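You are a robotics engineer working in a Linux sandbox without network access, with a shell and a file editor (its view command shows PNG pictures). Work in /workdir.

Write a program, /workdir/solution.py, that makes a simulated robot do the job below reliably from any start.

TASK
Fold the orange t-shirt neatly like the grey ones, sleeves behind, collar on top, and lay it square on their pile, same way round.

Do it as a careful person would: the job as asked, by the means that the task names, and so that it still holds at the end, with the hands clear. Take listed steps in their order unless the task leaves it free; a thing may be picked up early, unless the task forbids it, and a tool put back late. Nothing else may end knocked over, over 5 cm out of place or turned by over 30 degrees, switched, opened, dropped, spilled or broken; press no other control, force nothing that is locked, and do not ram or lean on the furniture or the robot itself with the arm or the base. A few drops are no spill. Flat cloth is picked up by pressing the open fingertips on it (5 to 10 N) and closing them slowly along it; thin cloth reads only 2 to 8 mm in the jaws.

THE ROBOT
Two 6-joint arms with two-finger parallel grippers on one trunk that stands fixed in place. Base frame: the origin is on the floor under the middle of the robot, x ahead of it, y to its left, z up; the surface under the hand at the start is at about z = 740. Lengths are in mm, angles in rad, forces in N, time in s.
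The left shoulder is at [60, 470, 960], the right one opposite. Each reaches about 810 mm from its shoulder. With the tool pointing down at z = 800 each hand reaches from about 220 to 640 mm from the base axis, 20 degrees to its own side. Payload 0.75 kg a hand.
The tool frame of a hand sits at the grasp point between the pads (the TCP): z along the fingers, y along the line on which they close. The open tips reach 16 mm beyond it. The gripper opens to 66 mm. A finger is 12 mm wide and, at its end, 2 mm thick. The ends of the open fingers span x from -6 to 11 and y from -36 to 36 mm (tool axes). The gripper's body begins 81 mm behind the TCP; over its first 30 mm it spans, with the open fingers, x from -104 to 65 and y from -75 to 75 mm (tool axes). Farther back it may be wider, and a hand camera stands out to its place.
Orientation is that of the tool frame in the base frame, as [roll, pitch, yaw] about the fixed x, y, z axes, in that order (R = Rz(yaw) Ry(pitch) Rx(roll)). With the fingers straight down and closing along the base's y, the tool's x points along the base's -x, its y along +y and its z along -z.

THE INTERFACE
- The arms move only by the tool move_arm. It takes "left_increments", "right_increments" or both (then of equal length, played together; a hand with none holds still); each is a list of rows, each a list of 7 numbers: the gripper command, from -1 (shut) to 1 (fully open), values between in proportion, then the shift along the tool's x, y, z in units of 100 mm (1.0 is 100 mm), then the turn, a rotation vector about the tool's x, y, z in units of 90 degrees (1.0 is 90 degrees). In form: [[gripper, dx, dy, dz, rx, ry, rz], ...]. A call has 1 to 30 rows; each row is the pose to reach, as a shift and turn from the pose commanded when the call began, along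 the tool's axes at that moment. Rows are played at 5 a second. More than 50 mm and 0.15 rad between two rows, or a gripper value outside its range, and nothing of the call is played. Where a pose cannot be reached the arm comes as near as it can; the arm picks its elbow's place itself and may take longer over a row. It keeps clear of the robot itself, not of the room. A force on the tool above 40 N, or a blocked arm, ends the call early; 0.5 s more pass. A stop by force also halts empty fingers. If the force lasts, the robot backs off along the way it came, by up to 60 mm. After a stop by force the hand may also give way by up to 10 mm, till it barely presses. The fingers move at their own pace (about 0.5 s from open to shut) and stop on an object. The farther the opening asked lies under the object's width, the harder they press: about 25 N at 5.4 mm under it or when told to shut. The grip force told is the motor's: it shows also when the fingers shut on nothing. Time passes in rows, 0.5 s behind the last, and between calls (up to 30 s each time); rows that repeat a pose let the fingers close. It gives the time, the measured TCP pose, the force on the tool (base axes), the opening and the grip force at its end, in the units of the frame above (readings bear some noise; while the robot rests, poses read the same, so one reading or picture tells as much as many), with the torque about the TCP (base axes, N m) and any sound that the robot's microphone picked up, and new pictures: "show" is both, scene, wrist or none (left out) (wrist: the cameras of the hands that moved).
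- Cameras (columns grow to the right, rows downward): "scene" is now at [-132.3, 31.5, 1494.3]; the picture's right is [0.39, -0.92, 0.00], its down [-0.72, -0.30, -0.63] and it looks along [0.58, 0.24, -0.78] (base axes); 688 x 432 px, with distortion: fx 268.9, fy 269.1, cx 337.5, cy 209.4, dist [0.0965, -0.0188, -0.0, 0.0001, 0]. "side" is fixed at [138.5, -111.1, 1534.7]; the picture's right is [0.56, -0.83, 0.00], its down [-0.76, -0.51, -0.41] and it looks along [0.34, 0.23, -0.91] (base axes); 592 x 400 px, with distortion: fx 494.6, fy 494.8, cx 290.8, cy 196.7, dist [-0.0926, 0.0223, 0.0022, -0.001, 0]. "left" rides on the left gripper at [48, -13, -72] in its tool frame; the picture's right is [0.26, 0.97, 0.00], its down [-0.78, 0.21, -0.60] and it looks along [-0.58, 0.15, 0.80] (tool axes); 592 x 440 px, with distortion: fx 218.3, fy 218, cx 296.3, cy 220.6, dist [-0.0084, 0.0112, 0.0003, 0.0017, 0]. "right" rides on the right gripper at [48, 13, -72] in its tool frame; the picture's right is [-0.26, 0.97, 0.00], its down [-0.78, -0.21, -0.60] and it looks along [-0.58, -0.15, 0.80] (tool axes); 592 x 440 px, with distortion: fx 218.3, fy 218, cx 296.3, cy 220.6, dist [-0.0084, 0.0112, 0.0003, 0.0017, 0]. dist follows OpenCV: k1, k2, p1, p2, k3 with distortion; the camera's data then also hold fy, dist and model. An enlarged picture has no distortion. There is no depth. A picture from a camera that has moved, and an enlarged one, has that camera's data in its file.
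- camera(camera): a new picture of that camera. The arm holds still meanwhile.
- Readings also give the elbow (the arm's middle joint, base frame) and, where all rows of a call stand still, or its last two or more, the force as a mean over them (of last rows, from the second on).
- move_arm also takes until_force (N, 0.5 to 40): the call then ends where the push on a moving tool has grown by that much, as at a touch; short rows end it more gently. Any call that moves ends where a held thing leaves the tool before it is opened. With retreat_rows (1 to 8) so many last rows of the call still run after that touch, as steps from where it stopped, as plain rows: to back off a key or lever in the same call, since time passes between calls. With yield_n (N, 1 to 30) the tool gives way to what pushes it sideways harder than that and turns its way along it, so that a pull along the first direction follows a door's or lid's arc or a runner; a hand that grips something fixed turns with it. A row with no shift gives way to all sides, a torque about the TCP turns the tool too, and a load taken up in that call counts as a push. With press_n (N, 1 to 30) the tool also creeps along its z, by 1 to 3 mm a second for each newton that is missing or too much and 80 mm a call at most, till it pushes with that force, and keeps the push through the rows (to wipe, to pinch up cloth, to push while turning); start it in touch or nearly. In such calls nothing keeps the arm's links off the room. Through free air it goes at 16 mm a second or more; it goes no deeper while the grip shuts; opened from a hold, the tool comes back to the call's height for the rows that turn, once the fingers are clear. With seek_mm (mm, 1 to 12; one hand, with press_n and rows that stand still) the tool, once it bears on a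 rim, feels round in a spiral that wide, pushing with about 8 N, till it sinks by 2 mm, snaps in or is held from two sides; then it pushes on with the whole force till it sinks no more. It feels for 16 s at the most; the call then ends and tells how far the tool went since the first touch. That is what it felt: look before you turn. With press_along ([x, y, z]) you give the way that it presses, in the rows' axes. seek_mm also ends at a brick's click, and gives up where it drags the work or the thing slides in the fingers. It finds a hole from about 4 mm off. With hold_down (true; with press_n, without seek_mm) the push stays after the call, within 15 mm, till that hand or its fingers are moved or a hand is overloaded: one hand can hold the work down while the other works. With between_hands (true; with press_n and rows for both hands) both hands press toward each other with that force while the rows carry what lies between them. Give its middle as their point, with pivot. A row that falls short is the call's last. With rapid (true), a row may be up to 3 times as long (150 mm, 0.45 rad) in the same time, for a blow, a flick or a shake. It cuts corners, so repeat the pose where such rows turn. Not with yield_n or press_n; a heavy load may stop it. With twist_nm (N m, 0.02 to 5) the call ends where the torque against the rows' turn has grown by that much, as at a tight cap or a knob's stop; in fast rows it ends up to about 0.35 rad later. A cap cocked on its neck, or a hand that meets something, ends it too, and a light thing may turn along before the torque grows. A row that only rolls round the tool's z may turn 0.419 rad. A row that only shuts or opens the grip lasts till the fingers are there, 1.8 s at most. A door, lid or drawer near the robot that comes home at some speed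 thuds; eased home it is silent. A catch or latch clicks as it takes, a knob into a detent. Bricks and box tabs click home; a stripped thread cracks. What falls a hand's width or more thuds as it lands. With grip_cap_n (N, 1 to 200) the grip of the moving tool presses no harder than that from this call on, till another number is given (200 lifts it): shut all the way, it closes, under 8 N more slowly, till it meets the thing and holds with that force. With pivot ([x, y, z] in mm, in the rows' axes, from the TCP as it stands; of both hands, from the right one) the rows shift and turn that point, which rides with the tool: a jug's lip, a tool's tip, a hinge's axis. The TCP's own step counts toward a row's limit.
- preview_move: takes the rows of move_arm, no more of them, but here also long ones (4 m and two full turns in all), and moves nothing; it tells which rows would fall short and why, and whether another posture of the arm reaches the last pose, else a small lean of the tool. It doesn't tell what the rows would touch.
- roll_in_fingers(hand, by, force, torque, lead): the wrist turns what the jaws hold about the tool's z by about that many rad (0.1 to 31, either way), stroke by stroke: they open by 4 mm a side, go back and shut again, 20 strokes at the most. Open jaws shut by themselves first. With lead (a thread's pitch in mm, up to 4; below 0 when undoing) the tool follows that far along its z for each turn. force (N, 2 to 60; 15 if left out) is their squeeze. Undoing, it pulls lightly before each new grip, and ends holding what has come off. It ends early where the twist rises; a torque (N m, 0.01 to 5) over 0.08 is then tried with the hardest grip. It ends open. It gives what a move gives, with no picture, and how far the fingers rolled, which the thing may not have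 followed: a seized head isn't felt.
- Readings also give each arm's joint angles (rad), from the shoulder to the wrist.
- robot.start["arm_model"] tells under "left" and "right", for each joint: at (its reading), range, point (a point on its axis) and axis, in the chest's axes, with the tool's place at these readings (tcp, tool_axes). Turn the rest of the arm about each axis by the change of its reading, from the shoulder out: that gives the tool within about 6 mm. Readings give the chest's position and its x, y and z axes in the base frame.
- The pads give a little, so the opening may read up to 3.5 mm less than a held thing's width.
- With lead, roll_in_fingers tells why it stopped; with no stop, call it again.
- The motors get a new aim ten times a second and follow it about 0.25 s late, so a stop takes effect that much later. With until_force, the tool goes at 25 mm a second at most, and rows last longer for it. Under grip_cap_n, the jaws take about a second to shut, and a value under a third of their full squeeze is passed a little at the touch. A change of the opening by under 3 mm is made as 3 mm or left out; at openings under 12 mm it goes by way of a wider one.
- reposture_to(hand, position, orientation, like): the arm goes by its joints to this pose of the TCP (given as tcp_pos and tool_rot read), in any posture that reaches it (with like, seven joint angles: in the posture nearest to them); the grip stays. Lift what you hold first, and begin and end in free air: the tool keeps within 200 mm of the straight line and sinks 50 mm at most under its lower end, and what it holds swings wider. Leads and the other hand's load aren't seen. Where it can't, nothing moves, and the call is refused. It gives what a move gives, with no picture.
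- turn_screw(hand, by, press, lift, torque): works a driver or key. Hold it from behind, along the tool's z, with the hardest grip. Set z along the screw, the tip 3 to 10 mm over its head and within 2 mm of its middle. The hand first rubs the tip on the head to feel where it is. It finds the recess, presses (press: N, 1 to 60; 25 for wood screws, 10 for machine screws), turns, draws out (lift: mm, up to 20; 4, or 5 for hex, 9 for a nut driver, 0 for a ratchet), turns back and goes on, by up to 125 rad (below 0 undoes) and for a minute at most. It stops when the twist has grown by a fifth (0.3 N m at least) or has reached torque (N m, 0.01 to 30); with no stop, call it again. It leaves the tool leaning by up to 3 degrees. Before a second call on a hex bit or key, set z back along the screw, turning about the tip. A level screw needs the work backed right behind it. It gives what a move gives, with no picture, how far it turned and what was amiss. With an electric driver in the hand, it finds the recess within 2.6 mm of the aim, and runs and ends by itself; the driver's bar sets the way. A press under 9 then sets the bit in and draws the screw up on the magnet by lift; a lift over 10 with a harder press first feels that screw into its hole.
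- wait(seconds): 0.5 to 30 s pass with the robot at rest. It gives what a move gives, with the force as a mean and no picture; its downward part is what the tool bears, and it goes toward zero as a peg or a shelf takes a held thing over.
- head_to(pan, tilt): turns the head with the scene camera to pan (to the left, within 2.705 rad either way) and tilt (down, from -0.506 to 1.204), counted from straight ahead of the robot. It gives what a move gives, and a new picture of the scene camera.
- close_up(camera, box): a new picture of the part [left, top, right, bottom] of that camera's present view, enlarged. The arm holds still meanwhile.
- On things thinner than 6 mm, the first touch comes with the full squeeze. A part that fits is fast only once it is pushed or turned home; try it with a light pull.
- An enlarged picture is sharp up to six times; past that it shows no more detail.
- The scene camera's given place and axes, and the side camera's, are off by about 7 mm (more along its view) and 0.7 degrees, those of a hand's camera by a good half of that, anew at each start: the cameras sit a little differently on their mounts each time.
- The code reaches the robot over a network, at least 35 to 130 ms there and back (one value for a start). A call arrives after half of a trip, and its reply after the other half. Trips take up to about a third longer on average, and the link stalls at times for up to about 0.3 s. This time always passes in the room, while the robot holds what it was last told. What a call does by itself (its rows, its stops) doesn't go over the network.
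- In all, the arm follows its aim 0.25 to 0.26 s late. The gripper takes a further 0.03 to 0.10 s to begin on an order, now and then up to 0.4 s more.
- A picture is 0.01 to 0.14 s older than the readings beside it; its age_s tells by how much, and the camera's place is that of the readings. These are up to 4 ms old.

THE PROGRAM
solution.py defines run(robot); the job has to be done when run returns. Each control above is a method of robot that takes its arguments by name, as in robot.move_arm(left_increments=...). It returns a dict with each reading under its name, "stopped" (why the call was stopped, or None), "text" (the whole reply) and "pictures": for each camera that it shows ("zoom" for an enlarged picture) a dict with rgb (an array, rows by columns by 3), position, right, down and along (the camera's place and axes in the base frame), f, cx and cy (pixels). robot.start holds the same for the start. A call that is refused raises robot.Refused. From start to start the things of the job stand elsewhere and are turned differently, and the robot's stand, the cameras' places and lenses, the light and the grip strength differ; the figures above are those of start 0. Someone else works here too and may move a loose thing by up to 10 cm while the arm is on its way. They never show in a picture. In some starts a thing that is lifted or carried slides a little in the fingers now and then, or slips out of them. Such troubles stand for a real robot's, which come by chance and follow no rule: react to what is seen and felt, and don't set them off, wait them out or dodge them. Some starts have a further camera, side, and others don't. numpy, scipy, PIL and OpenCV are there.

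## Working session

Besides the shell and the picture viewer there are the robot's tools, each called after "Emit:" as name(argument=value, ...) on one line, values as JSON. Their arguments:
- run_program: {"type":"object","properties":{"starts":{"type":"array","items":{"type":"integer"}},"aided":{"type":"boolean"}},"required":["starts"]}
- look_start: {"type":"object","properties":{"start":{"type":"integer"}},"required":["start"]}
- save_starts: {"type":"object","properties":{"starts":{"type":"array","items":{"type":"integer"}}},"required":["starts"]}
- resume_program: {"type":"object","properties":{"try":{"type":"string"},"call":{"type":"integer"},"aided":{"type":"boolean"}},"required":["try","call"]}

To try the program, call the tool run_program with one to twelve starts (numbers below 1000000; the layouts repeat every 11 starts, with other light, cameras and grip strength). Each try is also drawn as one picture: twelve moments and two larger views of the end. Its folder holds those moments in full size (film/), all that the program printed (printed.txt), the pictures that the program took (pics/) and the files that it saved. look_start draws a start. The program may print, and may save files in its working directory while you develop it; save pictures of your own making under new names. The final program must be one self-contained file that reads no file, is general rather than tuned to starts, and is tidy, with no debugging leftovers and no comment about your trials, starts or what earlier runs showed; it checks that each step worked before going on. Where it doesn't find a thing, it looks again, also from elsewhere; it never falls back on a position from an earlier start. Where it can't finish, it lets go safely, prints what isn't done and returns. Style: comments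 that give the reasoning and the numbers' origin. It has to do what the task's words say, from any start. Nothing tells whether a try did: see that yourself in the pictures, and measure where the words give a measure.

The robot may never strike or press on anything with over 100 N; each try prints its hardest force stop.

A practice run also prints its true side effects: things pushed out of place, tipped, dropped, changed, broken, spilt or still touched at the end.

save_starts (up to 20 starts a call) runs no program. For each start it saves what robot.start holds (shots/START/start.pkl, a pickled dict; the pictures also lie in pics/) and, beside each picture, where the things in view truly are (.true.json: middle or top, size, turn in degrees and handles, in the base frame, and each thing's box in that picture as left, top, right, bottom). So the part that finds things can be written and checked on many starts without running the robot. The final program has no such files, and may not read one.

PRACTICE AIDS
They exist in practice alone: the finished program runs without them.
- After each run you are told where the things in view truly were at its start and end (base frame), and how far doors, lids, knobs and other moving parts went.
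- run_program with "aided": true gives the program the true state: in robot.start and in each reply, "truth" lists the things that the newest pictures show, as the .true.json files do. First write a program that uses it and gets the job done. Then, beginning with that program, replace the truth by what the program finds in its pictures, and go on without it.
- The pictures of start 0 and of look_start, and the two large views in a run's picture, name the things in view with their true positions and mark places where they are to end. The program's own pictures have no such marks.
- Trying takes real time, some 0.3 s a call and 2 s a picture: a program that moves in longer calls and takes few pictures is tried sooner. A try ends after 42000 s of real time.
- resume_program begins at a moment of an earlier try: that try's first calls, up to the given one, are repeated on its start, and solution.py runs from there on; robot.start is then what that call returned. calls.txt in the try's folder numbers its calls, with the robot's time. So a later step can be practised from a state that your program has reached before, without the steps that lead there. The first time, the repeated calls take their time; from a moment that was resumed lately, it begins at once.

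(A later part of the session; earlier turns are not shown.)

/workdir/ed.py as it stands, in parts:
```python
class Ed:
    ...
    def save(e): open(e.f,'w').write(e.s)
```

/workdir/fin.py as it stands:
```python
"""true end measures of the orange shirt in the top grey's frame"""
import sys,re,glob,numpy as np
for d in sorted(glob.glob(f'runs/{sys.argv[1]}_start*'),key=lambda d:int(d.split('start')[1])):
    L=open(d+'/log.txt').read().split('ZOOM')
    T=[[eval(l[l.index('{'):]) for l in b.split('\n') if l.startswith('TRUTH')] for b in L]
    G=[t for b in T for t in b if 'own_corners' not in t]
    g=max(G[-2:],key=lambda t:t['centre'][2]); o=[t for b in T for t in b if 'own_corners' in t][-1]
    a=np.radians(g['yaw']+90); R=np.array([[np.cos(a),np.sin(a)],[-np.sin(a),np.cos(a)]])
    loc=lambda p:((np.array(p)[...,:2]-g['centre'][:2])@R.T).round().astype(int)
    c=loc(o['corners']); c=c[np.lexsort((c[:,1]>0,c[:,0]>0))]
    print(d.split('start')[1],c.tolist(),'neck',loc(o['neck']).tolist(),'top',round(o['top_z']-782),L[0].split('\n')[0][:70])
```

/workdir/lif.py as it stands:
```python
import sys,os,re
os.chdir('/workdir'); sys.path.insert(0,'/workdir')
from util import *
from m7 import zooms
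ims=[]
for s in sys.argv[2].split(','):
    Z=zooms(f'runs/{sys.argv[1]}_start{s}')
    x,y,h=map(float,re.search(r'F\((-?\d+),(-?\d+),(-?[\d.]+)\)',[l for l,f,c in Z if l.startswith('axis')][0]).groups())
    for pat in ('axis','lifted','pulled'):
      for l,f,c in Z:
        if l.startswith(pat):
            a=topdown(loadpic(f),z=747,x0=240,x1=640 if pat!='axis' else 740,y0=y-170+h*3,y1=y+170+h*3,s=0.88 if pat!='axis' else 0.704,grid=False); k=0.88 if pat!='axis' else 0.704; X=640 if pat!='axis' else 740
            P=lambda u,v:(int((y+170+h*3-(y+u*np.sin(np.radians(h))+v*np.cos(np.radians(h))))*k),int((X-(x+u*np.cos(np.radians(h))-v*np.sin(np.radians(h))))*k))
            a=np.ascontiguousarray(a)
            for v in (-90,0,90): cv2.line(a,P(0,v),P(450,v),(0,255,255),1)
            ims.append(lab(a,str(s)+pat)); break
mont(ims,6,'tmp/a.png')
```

Emit:
run_program(starts=[182,183,184,185,186,187,188,189,190,191,192,193], aided=true)

```text
start 182: the program ran to its end; ended at 195 s after 119 calls; force stops 0; side effects: none; picture: runs/022_start182/film.png
truly, at the start (base frame, mm): orange t-shirt middle [444.0, 75.0, 742.0], its own corners (two of the hem, then the upper outer ends) [[204.0, -80.0, 742.0], [221.0, 253.0, 742.0], [572.0, 321.0, 743.0], [546.0, -183.0, 743.0]], the middle of its top edge [647.0, 64.0, 742.0], 100% lying open; folded grey t-shirt middle [385.0, 475.0, 771.0], turned -89.0 degrees; folded grey t-shirt middle [395.0, 479.0, 750.0], turned -91.0 degrees
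truly, at the end (base frame, mm): orange t-shirt middle [364.0, 476.0, 794.0], its own corners (two of the hem, then the upper outer ends) [[454.0, 498.0, 790.0], [458.0, 465.0, 791.0], [330.0, 410.0, 792.0], [399.0, 429.0, 804.0]], the middle of its top edge [471.0, 470.0, 789.0], 25% lying open; folded grey t-shirt middle [385.0, 475.0, 771.0], turned -89.0 degrees; folded grey t-shirt middle [395.0, 479.0, 750.0], turned -91.0 degrees
While trying to fold a side in: something was moved while the hands were on their way.

start 183: the program ran to its end; ended at 197 s after 120 calls; force stops 0; side effects: none; picture: runs/022_start183/film.png
truly, at the start (base frame, mm): orange t-shirt middle [418.0, -24.0, 742.0], its own corners (two of the hem, then the upper outer ends) [[184.0, -187.0, 742.0], [189.0, 146.0, 742.0], [537.0, 226.0, 743.0], [529.0, -278.0, 743.0]], the middle of its top edge [621.0, -27.0, 742.0], 100% lying open; folded grey t-shirt middle [342.0, 379.0, 771.0], turned -87.0 degrees; folded grey t-shirt middle [353.0, 384.0, 750.0], turned -90.0 degrees
truly, at the end (base frame, mm): orange t-shirt middle [341.0, 383.0, 794.0], its own corners (two of the hem, then the upper outer ends) [[457.0, 424.0, 794.0], [427.0, 341.0, 790.0], [359.0, 390.0, 800.0], [332.0, 377.0, 786.0]], the middle of its top edge [438.0, 410.0, 792.0], 28% lying open; folded grey t-shirt middle [342.0, 379.0, 771.0], turned -87.0 degrees; folded grey t-shirt middle [353.0, 384.0, 750.0], turned -90.0 degrees

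start 184: the program ran to its end; ended at 179 s after 113 calls; force stops 0; side effects: none; picture: runs/022_start184/film.png
truly, at the start (base frame, mm): orange t-shirt middle [455.0, -37.0, 742.0], its own corners (two of the hem, then the upper outer ends) [[222.0, -202.0, 742.0], [225.0, 131.0, 742.0], [572.0, 214.0, 743.0], [568.0, -290.0, 743.0]], the middle of its top edge [658.0, -38.0, 742.0], 100% lying open; folded grey t-shirt middle [345.0, 372.0, 771.0], turned -86.0 degrees; folded grey t-shirt middle [357.0, 378.0, 750.0], turned -89.0 degrees
truly, at the end (base frame, mm): orange t-shirt middle [335.0, 376.0, 794.0], its own corners (two of the hem, then the upper outer ends) [[441.0, 397.0, 791.0], [437.0, 347.0, 796.0], [355.0, 413.0, 801.0], [298.0, 445.0, 795.0]], the middle of its top edge [436.0, 377.0, 789.0], 26% lying open; folded grey t-shirt middle [345.0, 372.0, 771.0], turned -86.0 degrees; folded grey t-shirt middle [357.0, 378.0, 750.0], turned -89.0 degrees

start 185: the program ran to its end; ended at 193 s after 111 calls; force stops 0; side effects: none; picture: runs/022_start185/film.png
truly, at the start (base frame, mm): orange t-shirt middle [486.0, 80.0, 742.0], its own corners (two of the hem, then the upper outer ends) [[262.0, -96.0, 742.0], [247.0, 237.0, 742.0], [590.0, 338.0, 743.0], [612.0, -167.0, 743.0]], the middle of its top edge [689.0, 89.0, 742.0], 100% lying open; folded grey t-shirt middle [361.0, 460.0, 771.0], turned -86.0 degrees; folded grey t-shirt middle [374.0, 466.0, 750.0], turned -89.0 degrees
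truly, at the end (base frame, mm): orange t-shirt middle [346.0, 454.0, 793.0], its own corners (two of the hem, then the upper outer ends) [[459.0, 495.0, 798.0], [463.0, 443.0, 793.0], [354.0, 482.0, 787.0], [346.0, 408.0, 794.0]], the middle of its top edge [440.0, 440.0, 797.0], 28% lying open; folded grey t-shirt middle [361.0, 460.0, 771.0], turned -86.0 degrees; folded grey t-shirt middle [374.0, 466.0, 750.0], turned -89.0 degrees

start 186: the program ran to its end; ended at 188 s after 119 calls; force stops 0; side effects: none; picture: runs/022_start186/film.png
truly, at the start (base frame, mm): orange t-shirt middle [440.0, -12.0, 742.0], its own corners (two of the hem, then the upper outer ends) [[205.0, -174.0, 742.0], [212.0, 159.0, 742.0], [560.0, 238.0, 743.0], [550.0, -267.0, 743.0]], the middle of its top edge [643.0, -16.0, 742.0], 100% lying open; folded grey t-shirt middle [335.0, 375.0, 771.0], turned -89.0 degrees; folded grey t-shirt middle [345.0, 379.0, 750.0], turned -91.0 degrees
truly, at the end (base frame, mm): orange t-shirt middle [325.0, 370.0, 794.0], its own corners (two of the hem, then the upper outer ends) [[428.0, 401.0, 790.0], [418.0, 311.0, 793.0], [354.0, 406.0, 795.0], [320.0, 350.0, 786.0]], the middle of its top edge [426.0, 349.0, 790.0], 27% lying open; folded grey t-shirt middle [335.0, 375.0, 771.0], turned -89.0 degrees; folded grey t-shirt middle [345.0, 379.0, 750.0], turned -91.0 degrees

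start 187: the program ran to its end; ended at 200 s after 113 calls; force stops 0; side effects: none; picture: runs/022_start187/film.png
truly, at the start (base frame, mm): orange t-shirt middle [443.0, 36.0, 742.0], its own corners (two of the hem, then the upper outer ends) [[205.0, -121.0, 742.0], [218.0, 211.0, 742.0], [568.0, 283.0, 743.0], [548.0, -221.0, 743.0]], the middle of its top edge [646.0, 28.0, 742.0], 100% lying open; folded grey t-shirt middle [369.0, 414.0, 771.0], turned -87.0 degrees; folded grey t-shirt middle [380.0, 419.0, 750.0], turned -90.0 degrees
truly, at the end (base frame, mm): orange t-shirt middle [349.0, 413.0, 795.0], its own corners (two of the hem, then the upper outer ends) [[436.0, 448.0, 792.0], [444.0, 411.0, 791.0], [352.0, 323.0, 799.0], [375.0, 414.0, 786.0]], the middle of its top edge [453.0, 429.0, 786.0], 26% lying open; folded grey t-shirt middle [369.0, 414.0, 771.0], turned -87.0 degrees; folded grey t-shirt middle [380.0, 419.0, 750.0], turned -90.0 degrees

start 188: the program ran to its end; ended at 181 s after 112 calls; force stops 0; side effects: none; picture: runs/022_start188/film.png
truly, at the start (base frame, mm): orange t-shirt middle [436.0, 63.0, 742.0], its own corners (two of the hem, then the upper outer ends) [[223.0, -126.0, 742.0], [189.0, 205.0, 742.0], [525.0, 325.0, 743.0], [576.0, -177.0, 743.0]], the middle of its top edge [638.0, 83.0, 742.0], 100% lying open; folded grey t-shirt middle [364.0, 462.0, 771.0], turned -87.0 degrees; folded grey t-shirt middle [375.0, 467.0, 750.0], turned -90.0 degrees
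truly, at the end (base frame, mm): orange t-shirt middle [359.0, 460.0, 793.0], its own corners (two of the hem, then the upper outer ends) [[454.0, 496.0, 790.0], [466.0, 438.0, 793.0], [378.0, 511.0, 791.0], [384.0, 426.0, 794.0]], the middle of its top edge [458.0, 457.0, 787.0], 27% lying open; folded grey t-shirt middle [364.0, 462.0, 771.0], turned -87.0 degrees; folded grey t-shirt middle [375.0, 467.0, 750.0], turned -90.0 degrees

start 189: the program ran to its end; ended at 208 s after 127 calls; force stops 0; side effects: none; picture: runs/022_start189/film.png
truly, at the start (base frame, mm): orange t-shirt middle [445.0, -40.0, 742.0], its own corners (two of the hem, then the upper outer ends) [[223.0, -219.0, 742.0], [205.0, 114.0, 742.0], [546.0, 219.0, 743.0], [574.0, -285.0, 743.0]], the middle of its top edge [648.0, -28.0, 742.0], 100% lying open; folded grey t-shirt middle [362.0, 358.0, 771.0], turned -88.0 degrees; folded grey t-shirt middle [373.0, 363.0, 750.0], turned -90.0 degrees
truly, at the end (base frame, mm): orange t-shirt middle [338.0, 362.0, 793.0], its own corners (two of the hem, then the upper outer ends) [[453.0, 388.0, 793.0], [455.0, 333.0, 792.0], [360.0, 396.0, 793.0], [316.0, 466.0, 748.0]], the middle of its top edge [429.0, 358.0, 787.0], 30% lying open; folded grey t-shirt middle [362.0, 358.0, 771.0], turned -88.0 degrees; folded grey t-shirt middle [373.0, 363.0, 750.0], turned -90.0 degrees

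start 190: the program ran to its end; ended at 186 s after 113 calls; force stops 0; side effects: none; picture: runs/022_start190/film.png
truly, at the start (base frame, mm): orange t-shirt middle [428.0, 32.0, 742.0], its own corners (two of the hem, then the upper outer ends) [[190.0, -124.0, 742.0], [204.0, 208.0, 742.0], [554.0, 279.0, 743.0], [532.0, -225.0, 743.0]], the middle of its top edge [631.0, 23.0, 742.0], 100% lying open; folded grey t-shirt middle [332.0, 424.0, 771.0], turned -89.0 degrees; folded grey t-shirt middle [342.0, 427.0, 750.0], turned -92.0 degrees
truly, at the end (base frame, mm): orange t-shirt middle [322.0, 426.0, 795.0], its own corners (two of the hem, then the upper outer ends) [[412.0, 462.0, 797.0], [415.0, 427.0, 795.0], [334.0, 456.0, 787.0], [335.0, 400.0, 794.0]], the middle of its top edge [420.0, 443.0, 790.0], 26% lying open; folded grey t-shirt middle [332.0, 424.0, 771.0], turned -89.0 degrees; folded grey t-shirt middle [342.0, 427.0, 750.0], turned -92.0 degrees

start 191: the program ran to its end; ended at 173 s after 109 calls; force stops 0; side effects: none; picture: runs/022_start191/film.png
truly, at the start (base frame, mm): orange t-shirt middle [418.0, 38.0, 742.0], its own corners (two of the hem, then the upper outer ends) [[190.0, -133.0, 742.0], [183.0, 200.0, 742.0], [528.0, 293.0, 743.0], [538.0, -212.0, 743.0]], the middle of its top edge [621.0, 42.0, 742.0], 100% lying open; folded grey t-shirt middle [373.0, 429.0, 771.0], turned -87.0 degrees; folded grey t-shirt middle [384.0, 435.0, 750.0], turned -90.0 degrees
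truly, at the end (base frame, mm): orange t-shirt middle [364.0, 424.0, 794.0], its own corners (two of the hem, then the upper outer ends) [[453.0, 463.0, 790.0], [464.0, 412.0, 791.0], [386.0, 454.0, 786.0], [370.0, 411.0, 792.0]], the middle of its top edge [464.0, 432.0, 788.0], 27% lying open; folded grey t-shirt middle [373.0, 429.0, 771.0], turned -87.0 degrees; folded grey t-shirt middle [384.0, 435.0, 750.0], turned -90.0 degrees

start 192: the program ran to its end; ended at 184 s after 113 calls; force stops 0; side effects: none; picture: runs/022_start192/film.png
truly, at the start (base frame, mm): orange t-shirt middle [428.0, 31.0, 742.0], its own corners (two of the hem, then the upper outer ends) [[187.0, -121.0, 742.0], [208.0, 211.0, 742.0], [558.0, 275.0, 743.0], [527.0, -228.0, 743.0]], the middle of its top edge [631.0, 18.0, 742.0], 100% lying open; folded grey t-shirt middle [336.0, 409.0, 771.0], turned -91.0 degrees; folded grey t-shirt middle [346.0, 410.0, 750.0], turned -94.0 degrees
truly, at the end (base frame, mm): orange t-shirt middle [327.0, 404.0, 794.0], its own corners (two of the hem, then the upper outer ends) [[415.0, 430.0, 790.0], [426.0, 367.0, 789.0], [349.0, 430.0, 787.0], [345.0, 374.0, 793.0]], the middle of its top edge [432.0, 412.0, 789.0], 27% lying open; folded grey t-shirt middle [336.0, 409.0, 771.0], turned -91.0 degrees; folded grey t-shirt middle [346.0, 410.0, 750.0], turned -94.0 degrees

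start 193: the program ran to its end; ended at 188 s after 110 calls; force stops 0; side effects: none; picture: runs/022_start193/film.png
truly, at the start (base frame, mm): orange t-shirt middle [444.0, 75.0, 742.0], its own corners (two of the hem, then the upper outer ends) [[204.0, -80.0, 742.0], [221.0, 253.0, 742.0], [572.0, 321.0, 743.0], [546.0, -183.0, 743.0]], the middle of its top edge [647.0, 64.0, 742.0], 100% lying open; folded grey t-shirt middle [385.0, 475.0, 771.0], turned -89.0 degrees; folded grey t-shirt middle [395.0, 479.0, 750.0], turned -91.0 degrees
truly, at the end (base frame, mm): orange t-shirt middle [370.0, 472.0, 794.0], its own corners (two of the hem, then the upper outer ends) [[461.0, 492.0, 790.0], [459.0, 460.0, 790.0], [416.0, 508.0, 791.0], [402.0, 423.0, 795.0]], the middle of its top edge [472.0, 476.0, 792.0], 26% lying open; folded grey t-shirt middle [385.0, 475.0, 771.0], turned -89.0 degrees; folded grey t-shirt middle [395.0, 479.0, 750.0], turned -91.0 degrees
```

```bash
cd /workdir; python3 m7.py 022 all 'packet:-1:760,placed:-1:800' 145,135 6 tmp/a.png; python3 fin.py 022; for s in $(seq 182 193); do echo "== $s" $(grep -hE '^(axis|   hem|MISSED|CUT|INTERR|GIVEUP)' runs/022_start$s/log.txt | cut -c1-130); done
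```

```text
182 [[-120, -78], [-115, 88], [82, -85], [81, 88]] neck [86, -7] top 35 {}
183 [[-107, -73], [-89, 95], [92, -104], [125, 89]] neck [97, 26] top 36 {}
184 [[-114, -79], [-101, 87], [98, -94], [109, 82]] neck [91, -1] top 37 {}
185 [[-120, -78], [-102, 90], [104, -88], [111, 87]] neck [77, -25] top 36 {}
186 [[-108, -80], [-97, 89], [84, -113], [105, 79]] neck [91, -28] top 40 {'spF': 9}
187 [[-99, -98], [-120, 74], [94, -76], [56, 109]] neck [85, 11] top 39 {'spF': 9, 'vF': 14}
188 [[-104, -90], [-103, 86], [109, -91], [106, 95]] neck [94, -10] top 39 {'spF': 9, 'hY': 70}
189 [[-120, -86], [-115, 86], [104, -91], [103, 87]] neck [67, -2] top 43 {'vF': 14, 'hY': 70}
190 [[-96, -88], [-113, 72], [104, -73], [97, 91]] neck [88, 17] top 43 {'spF': 0, 'vF': 14}
191 [[-102, -99], [-110, 77], [103, -87], [98, 86]] neck [91, -2] top 43 {'spF': 9, 'swF': 22}
192 [[-105, -93], [-108, 80], [98, -100], [96, 87]] neck [96, 5] top 36 {'tF': 12, 'swF': 38, 'ovF': 14}
193 [[-113, -85], [-105, 81], [76, -98], [94, 77]] neck [87, -1] top 41 {'zF': 26, 'opF': 32}
== 182 INTERRUPTED fold a side in something was moved while the hands were on their way axis F(287,-17,-3.7) 173 166 hem 218 -15 [-101.6 67.9] grasp 54 1
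== 183 axis F(279,27,1.6) 181 196 hem 249 1 [-97. 98.5] grasp 52 0
== 184 axis F(286,29,1.9) 178 182 hem 238 9 [-82.1 98.1] grasp 52 2
== 185 axis F(289,-48,3.8) 180 180 hem 222 -22 [-91.8 68.1] grasp 57 3
== 186 axis F(283,25,-0.4) 180 186 hem 233 -5 [-98.4 89.5] grasp 54 1
== 187 axis F(282,8,-8.7) 194 175 hem 231 -2 [-91. 85.7] grasp 55 3
== 188 CUT None ['right hand out of reach, approached as far as the arm can: row 4 (row 4: joint 2 at its end (1 is at the shoulder); sho axis F(291,-20,-2.6) 183 187 hem 221 -5 [-99.9 88.9] grasp 54 2
== 189 CUT None ['left hand out of reach, approached as far as the arm can: row 5 (row 5: joint 2 at its end (1 is at the shoulder); shor CUT None ['left hand out of reach, approached as far as the arm can: row 1 (row 1: joint 2 at its end (1 is at the shoulder); shor CUT None ['left hand out of reach, approached as far as the arm can: row 1 (row 1: joint 2 at its end (1 is at the shoulder); shor CUT None ['left hand out of reach, approached as far as the arm can: row 1 (row 1: joint 2 at its end (1 is at the shoulder); shor CUT None ['left hand out of reach, approached as far as the arm can: row 1 (row 1: joint 2 at its end (1 is at the shoulder); shor CUT None ['left hand out of reach, approached as far as the arm can: row 1 (row 1: joint 2 at its end (1 is at the shoulder); shor axis F(282,36,2.8) 186 180 hem 235 -25 [-120.8 59.3] grasp 54 0
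== 190 axis F(284,-23,-1.9) 192 174 hem 232 -10 [-100.2 77. ] grasp 54 4
== 191 axis F(281,-17,-1.2) 193 183 hem 225 -1 [-91.8 91. ] grasp 55 2
== 192 axis F(281,-18,-1.3) 192 187 hem 235 4 [-92.2 97.8] grasp 52 3 CUT None ["left hand out of reach, approached as far as the arm can: row 4 (row 4: the arm would meet the robot's body; short by 4 CUT None ["left hand out of reach, approached as far as the arm can: row 1 (row 1: the arm would meet the robot's body; short by 9
== 193 axis F(283,-5,-5.5) 187 165 hem 236 -10 [-93.2 72.6] grasp 53 0
```

View /workdir/tmp/a.png

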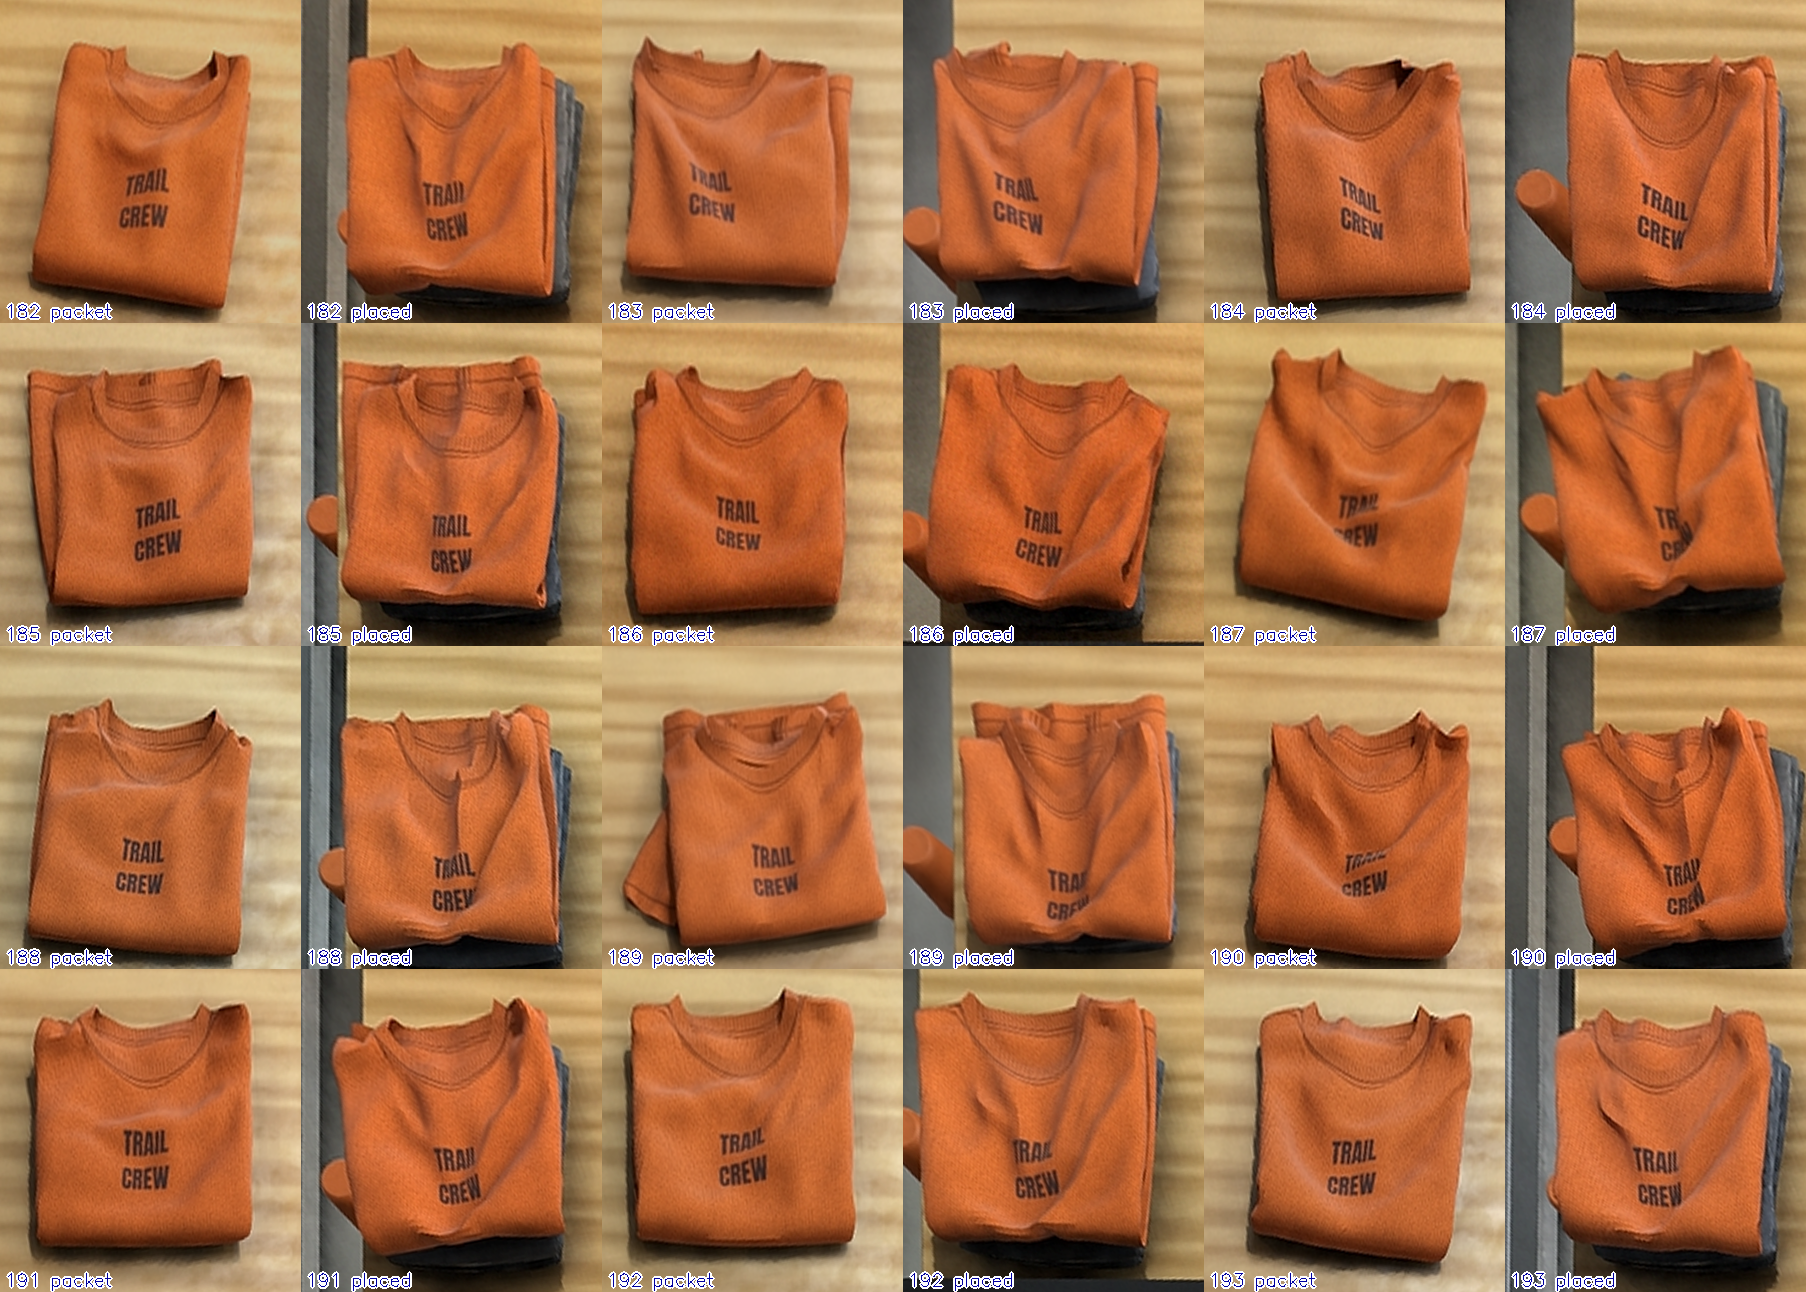

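```bash
cd /workdir; python3 m7.py 022 182,186,187,188,190,191,192,193 'shifted:-1:755' 145,135 8 tmp/b.png; python3 m7.py 022 183,185,189 'shirt.*out:1:745,strip:0:748,strip:-1:748' 250,150 9 tmp/c.png; python3 lif.py 022 185,189; python3 - <<'E'
from PIL import Image
I=[Image.open(f'/workdir/tmp/{n}.png') for n in 'bca']; o=Image.new('RGB',(1800,sum(i.height for i in I))); y=0
for i in I: o.paste(i,(0,y)); y+=i.height
o.save('/workdir/tmp/d.png')
E
grep -E -B3 -A2 '^CUT' runs/022_start189/log.txt | cut -c1-135 | grep -v CUT | head -24;  grep -E -B2 '^CUT' runs/022_start188/log.txt | cut -c1-235
```

```text
trim     t=105.3 l p=[624.4   1.5 742. ] e=[ 2.5 -4.1 11.9] tilt=47 F=[-7.2  6.1  8.2] w=0.0 ff=25.8
turn     t=106.9 l p=[625.7  -5.7 741.4] e=[13.3 10.5 12.9] tilt=50 F=[ 1.6 -0.7  4.4] w=0.0 ff=25.6
turn     t=106.9 r p=[379.6 -10.7 746.8] e=[ 11.6 -42.6  10.1] tilt=16 F=[-2.6 -6.2  7.1] w=0.0 ff=25.7
turn     t=107.8 l p=[624.1  -8.6 740.9] e=[11.7  7.6 12.4] tilt=51 F=[ 9.1 -5.3  8.9] w=0.0 ff=25.7
turn     t=107.8 r p=[378.4   3.3 746.6] e=[ 10.4 -28.6   9.9] tilt=16 F=[-3.6 -7.8  6.7] w=0.0 ff=25.2
turn     t=108.6 l p=[620.3 -10.9 740.9] e=[ 7.9  5.3 12.5] tilt=50 F=[ 3.6 -0.8 11.3] w=0.0 ff=26.2
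turn     t=108.6 r p=[377.4  16.8 746.6] e=[  9.4 -15.1   9.9] tilt=16 F=[-3.2 -7.6  7.3] w=0.0 ff=26.1
turn     t=109.5 l p=[616.1 -14.6 741.5] e=[ 3.8  1.7 13.1] tilt=51 F=[ 9.5 -6.9 12.5] w=0.0 ff=25.9
turn     t=109.5 r p=[376.2  30.4 746.4] e=[ 8.2 -1.5  9.7] tilt=16 F=[-3.1 -8.2  6.7] w=0.0 ff=25.7
turn     t=110.3 l p=[615.1 -15.5 741.6] e=[ 2.7  0.7 13.2] tilt=50 F=[ 7.4 -5.8 11.6] w=0.0 ff=26.1
turn     t=110.3 r p=[376.1  30.6 746.4] e=[ 8.1 -1.3  9.7] tilt=16 F=[-1.9 -4.4  6.4] w=0.0 ff=26.1
turn     t=111.2 l p=[612.9 -15.2 741.1] e=[ 0.6  1.  12.6] tilt=50 F=[ 9.9 -7.3 13.2] w=0.0 ff=25.6
turn     t=111.2 r p=[376.1  30.7 746.4] e=[ 8.1 -1.2  9.7] tilt=16 F=[-2.4 -4.6  6.6] w=0.0 ff=25.9
rise     t=112.6 l p=[570.   16.5 792.2] e=[-12.9   5.3 -48.9] tilt=45 F=[ 7.9 -6.7 -3.8] w=0.0 ff=26.1
rise     t=112.6 r p=[348.8  -2.3 827.5] e=[ 1.7 -0.1 -9.2] tilt=14 F=[ 3.8  6.2 -2.9] w=0.0 ff=25.7
turn     t=92.3 l p=[378.9 -28.  744.9] e=[13.2  4.1  9.1] tilt=16 F=[-3.   8.9  8.7] w=0.0 ff=19.9
turn     t=92.3 r p=[626.2   8.2 749.6] e=[14.1 -8.8 18.3] tilt=49 F=[ 2.1 -0.3  6.6] w=0.0 ff=20.6
CUT None ['right hand out of reach, approached as far as the arm can: row 4 (row 4: joint 2 at its end (1 is at the shoulder); short by 9.0 mm and 0.07 rad)']
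```

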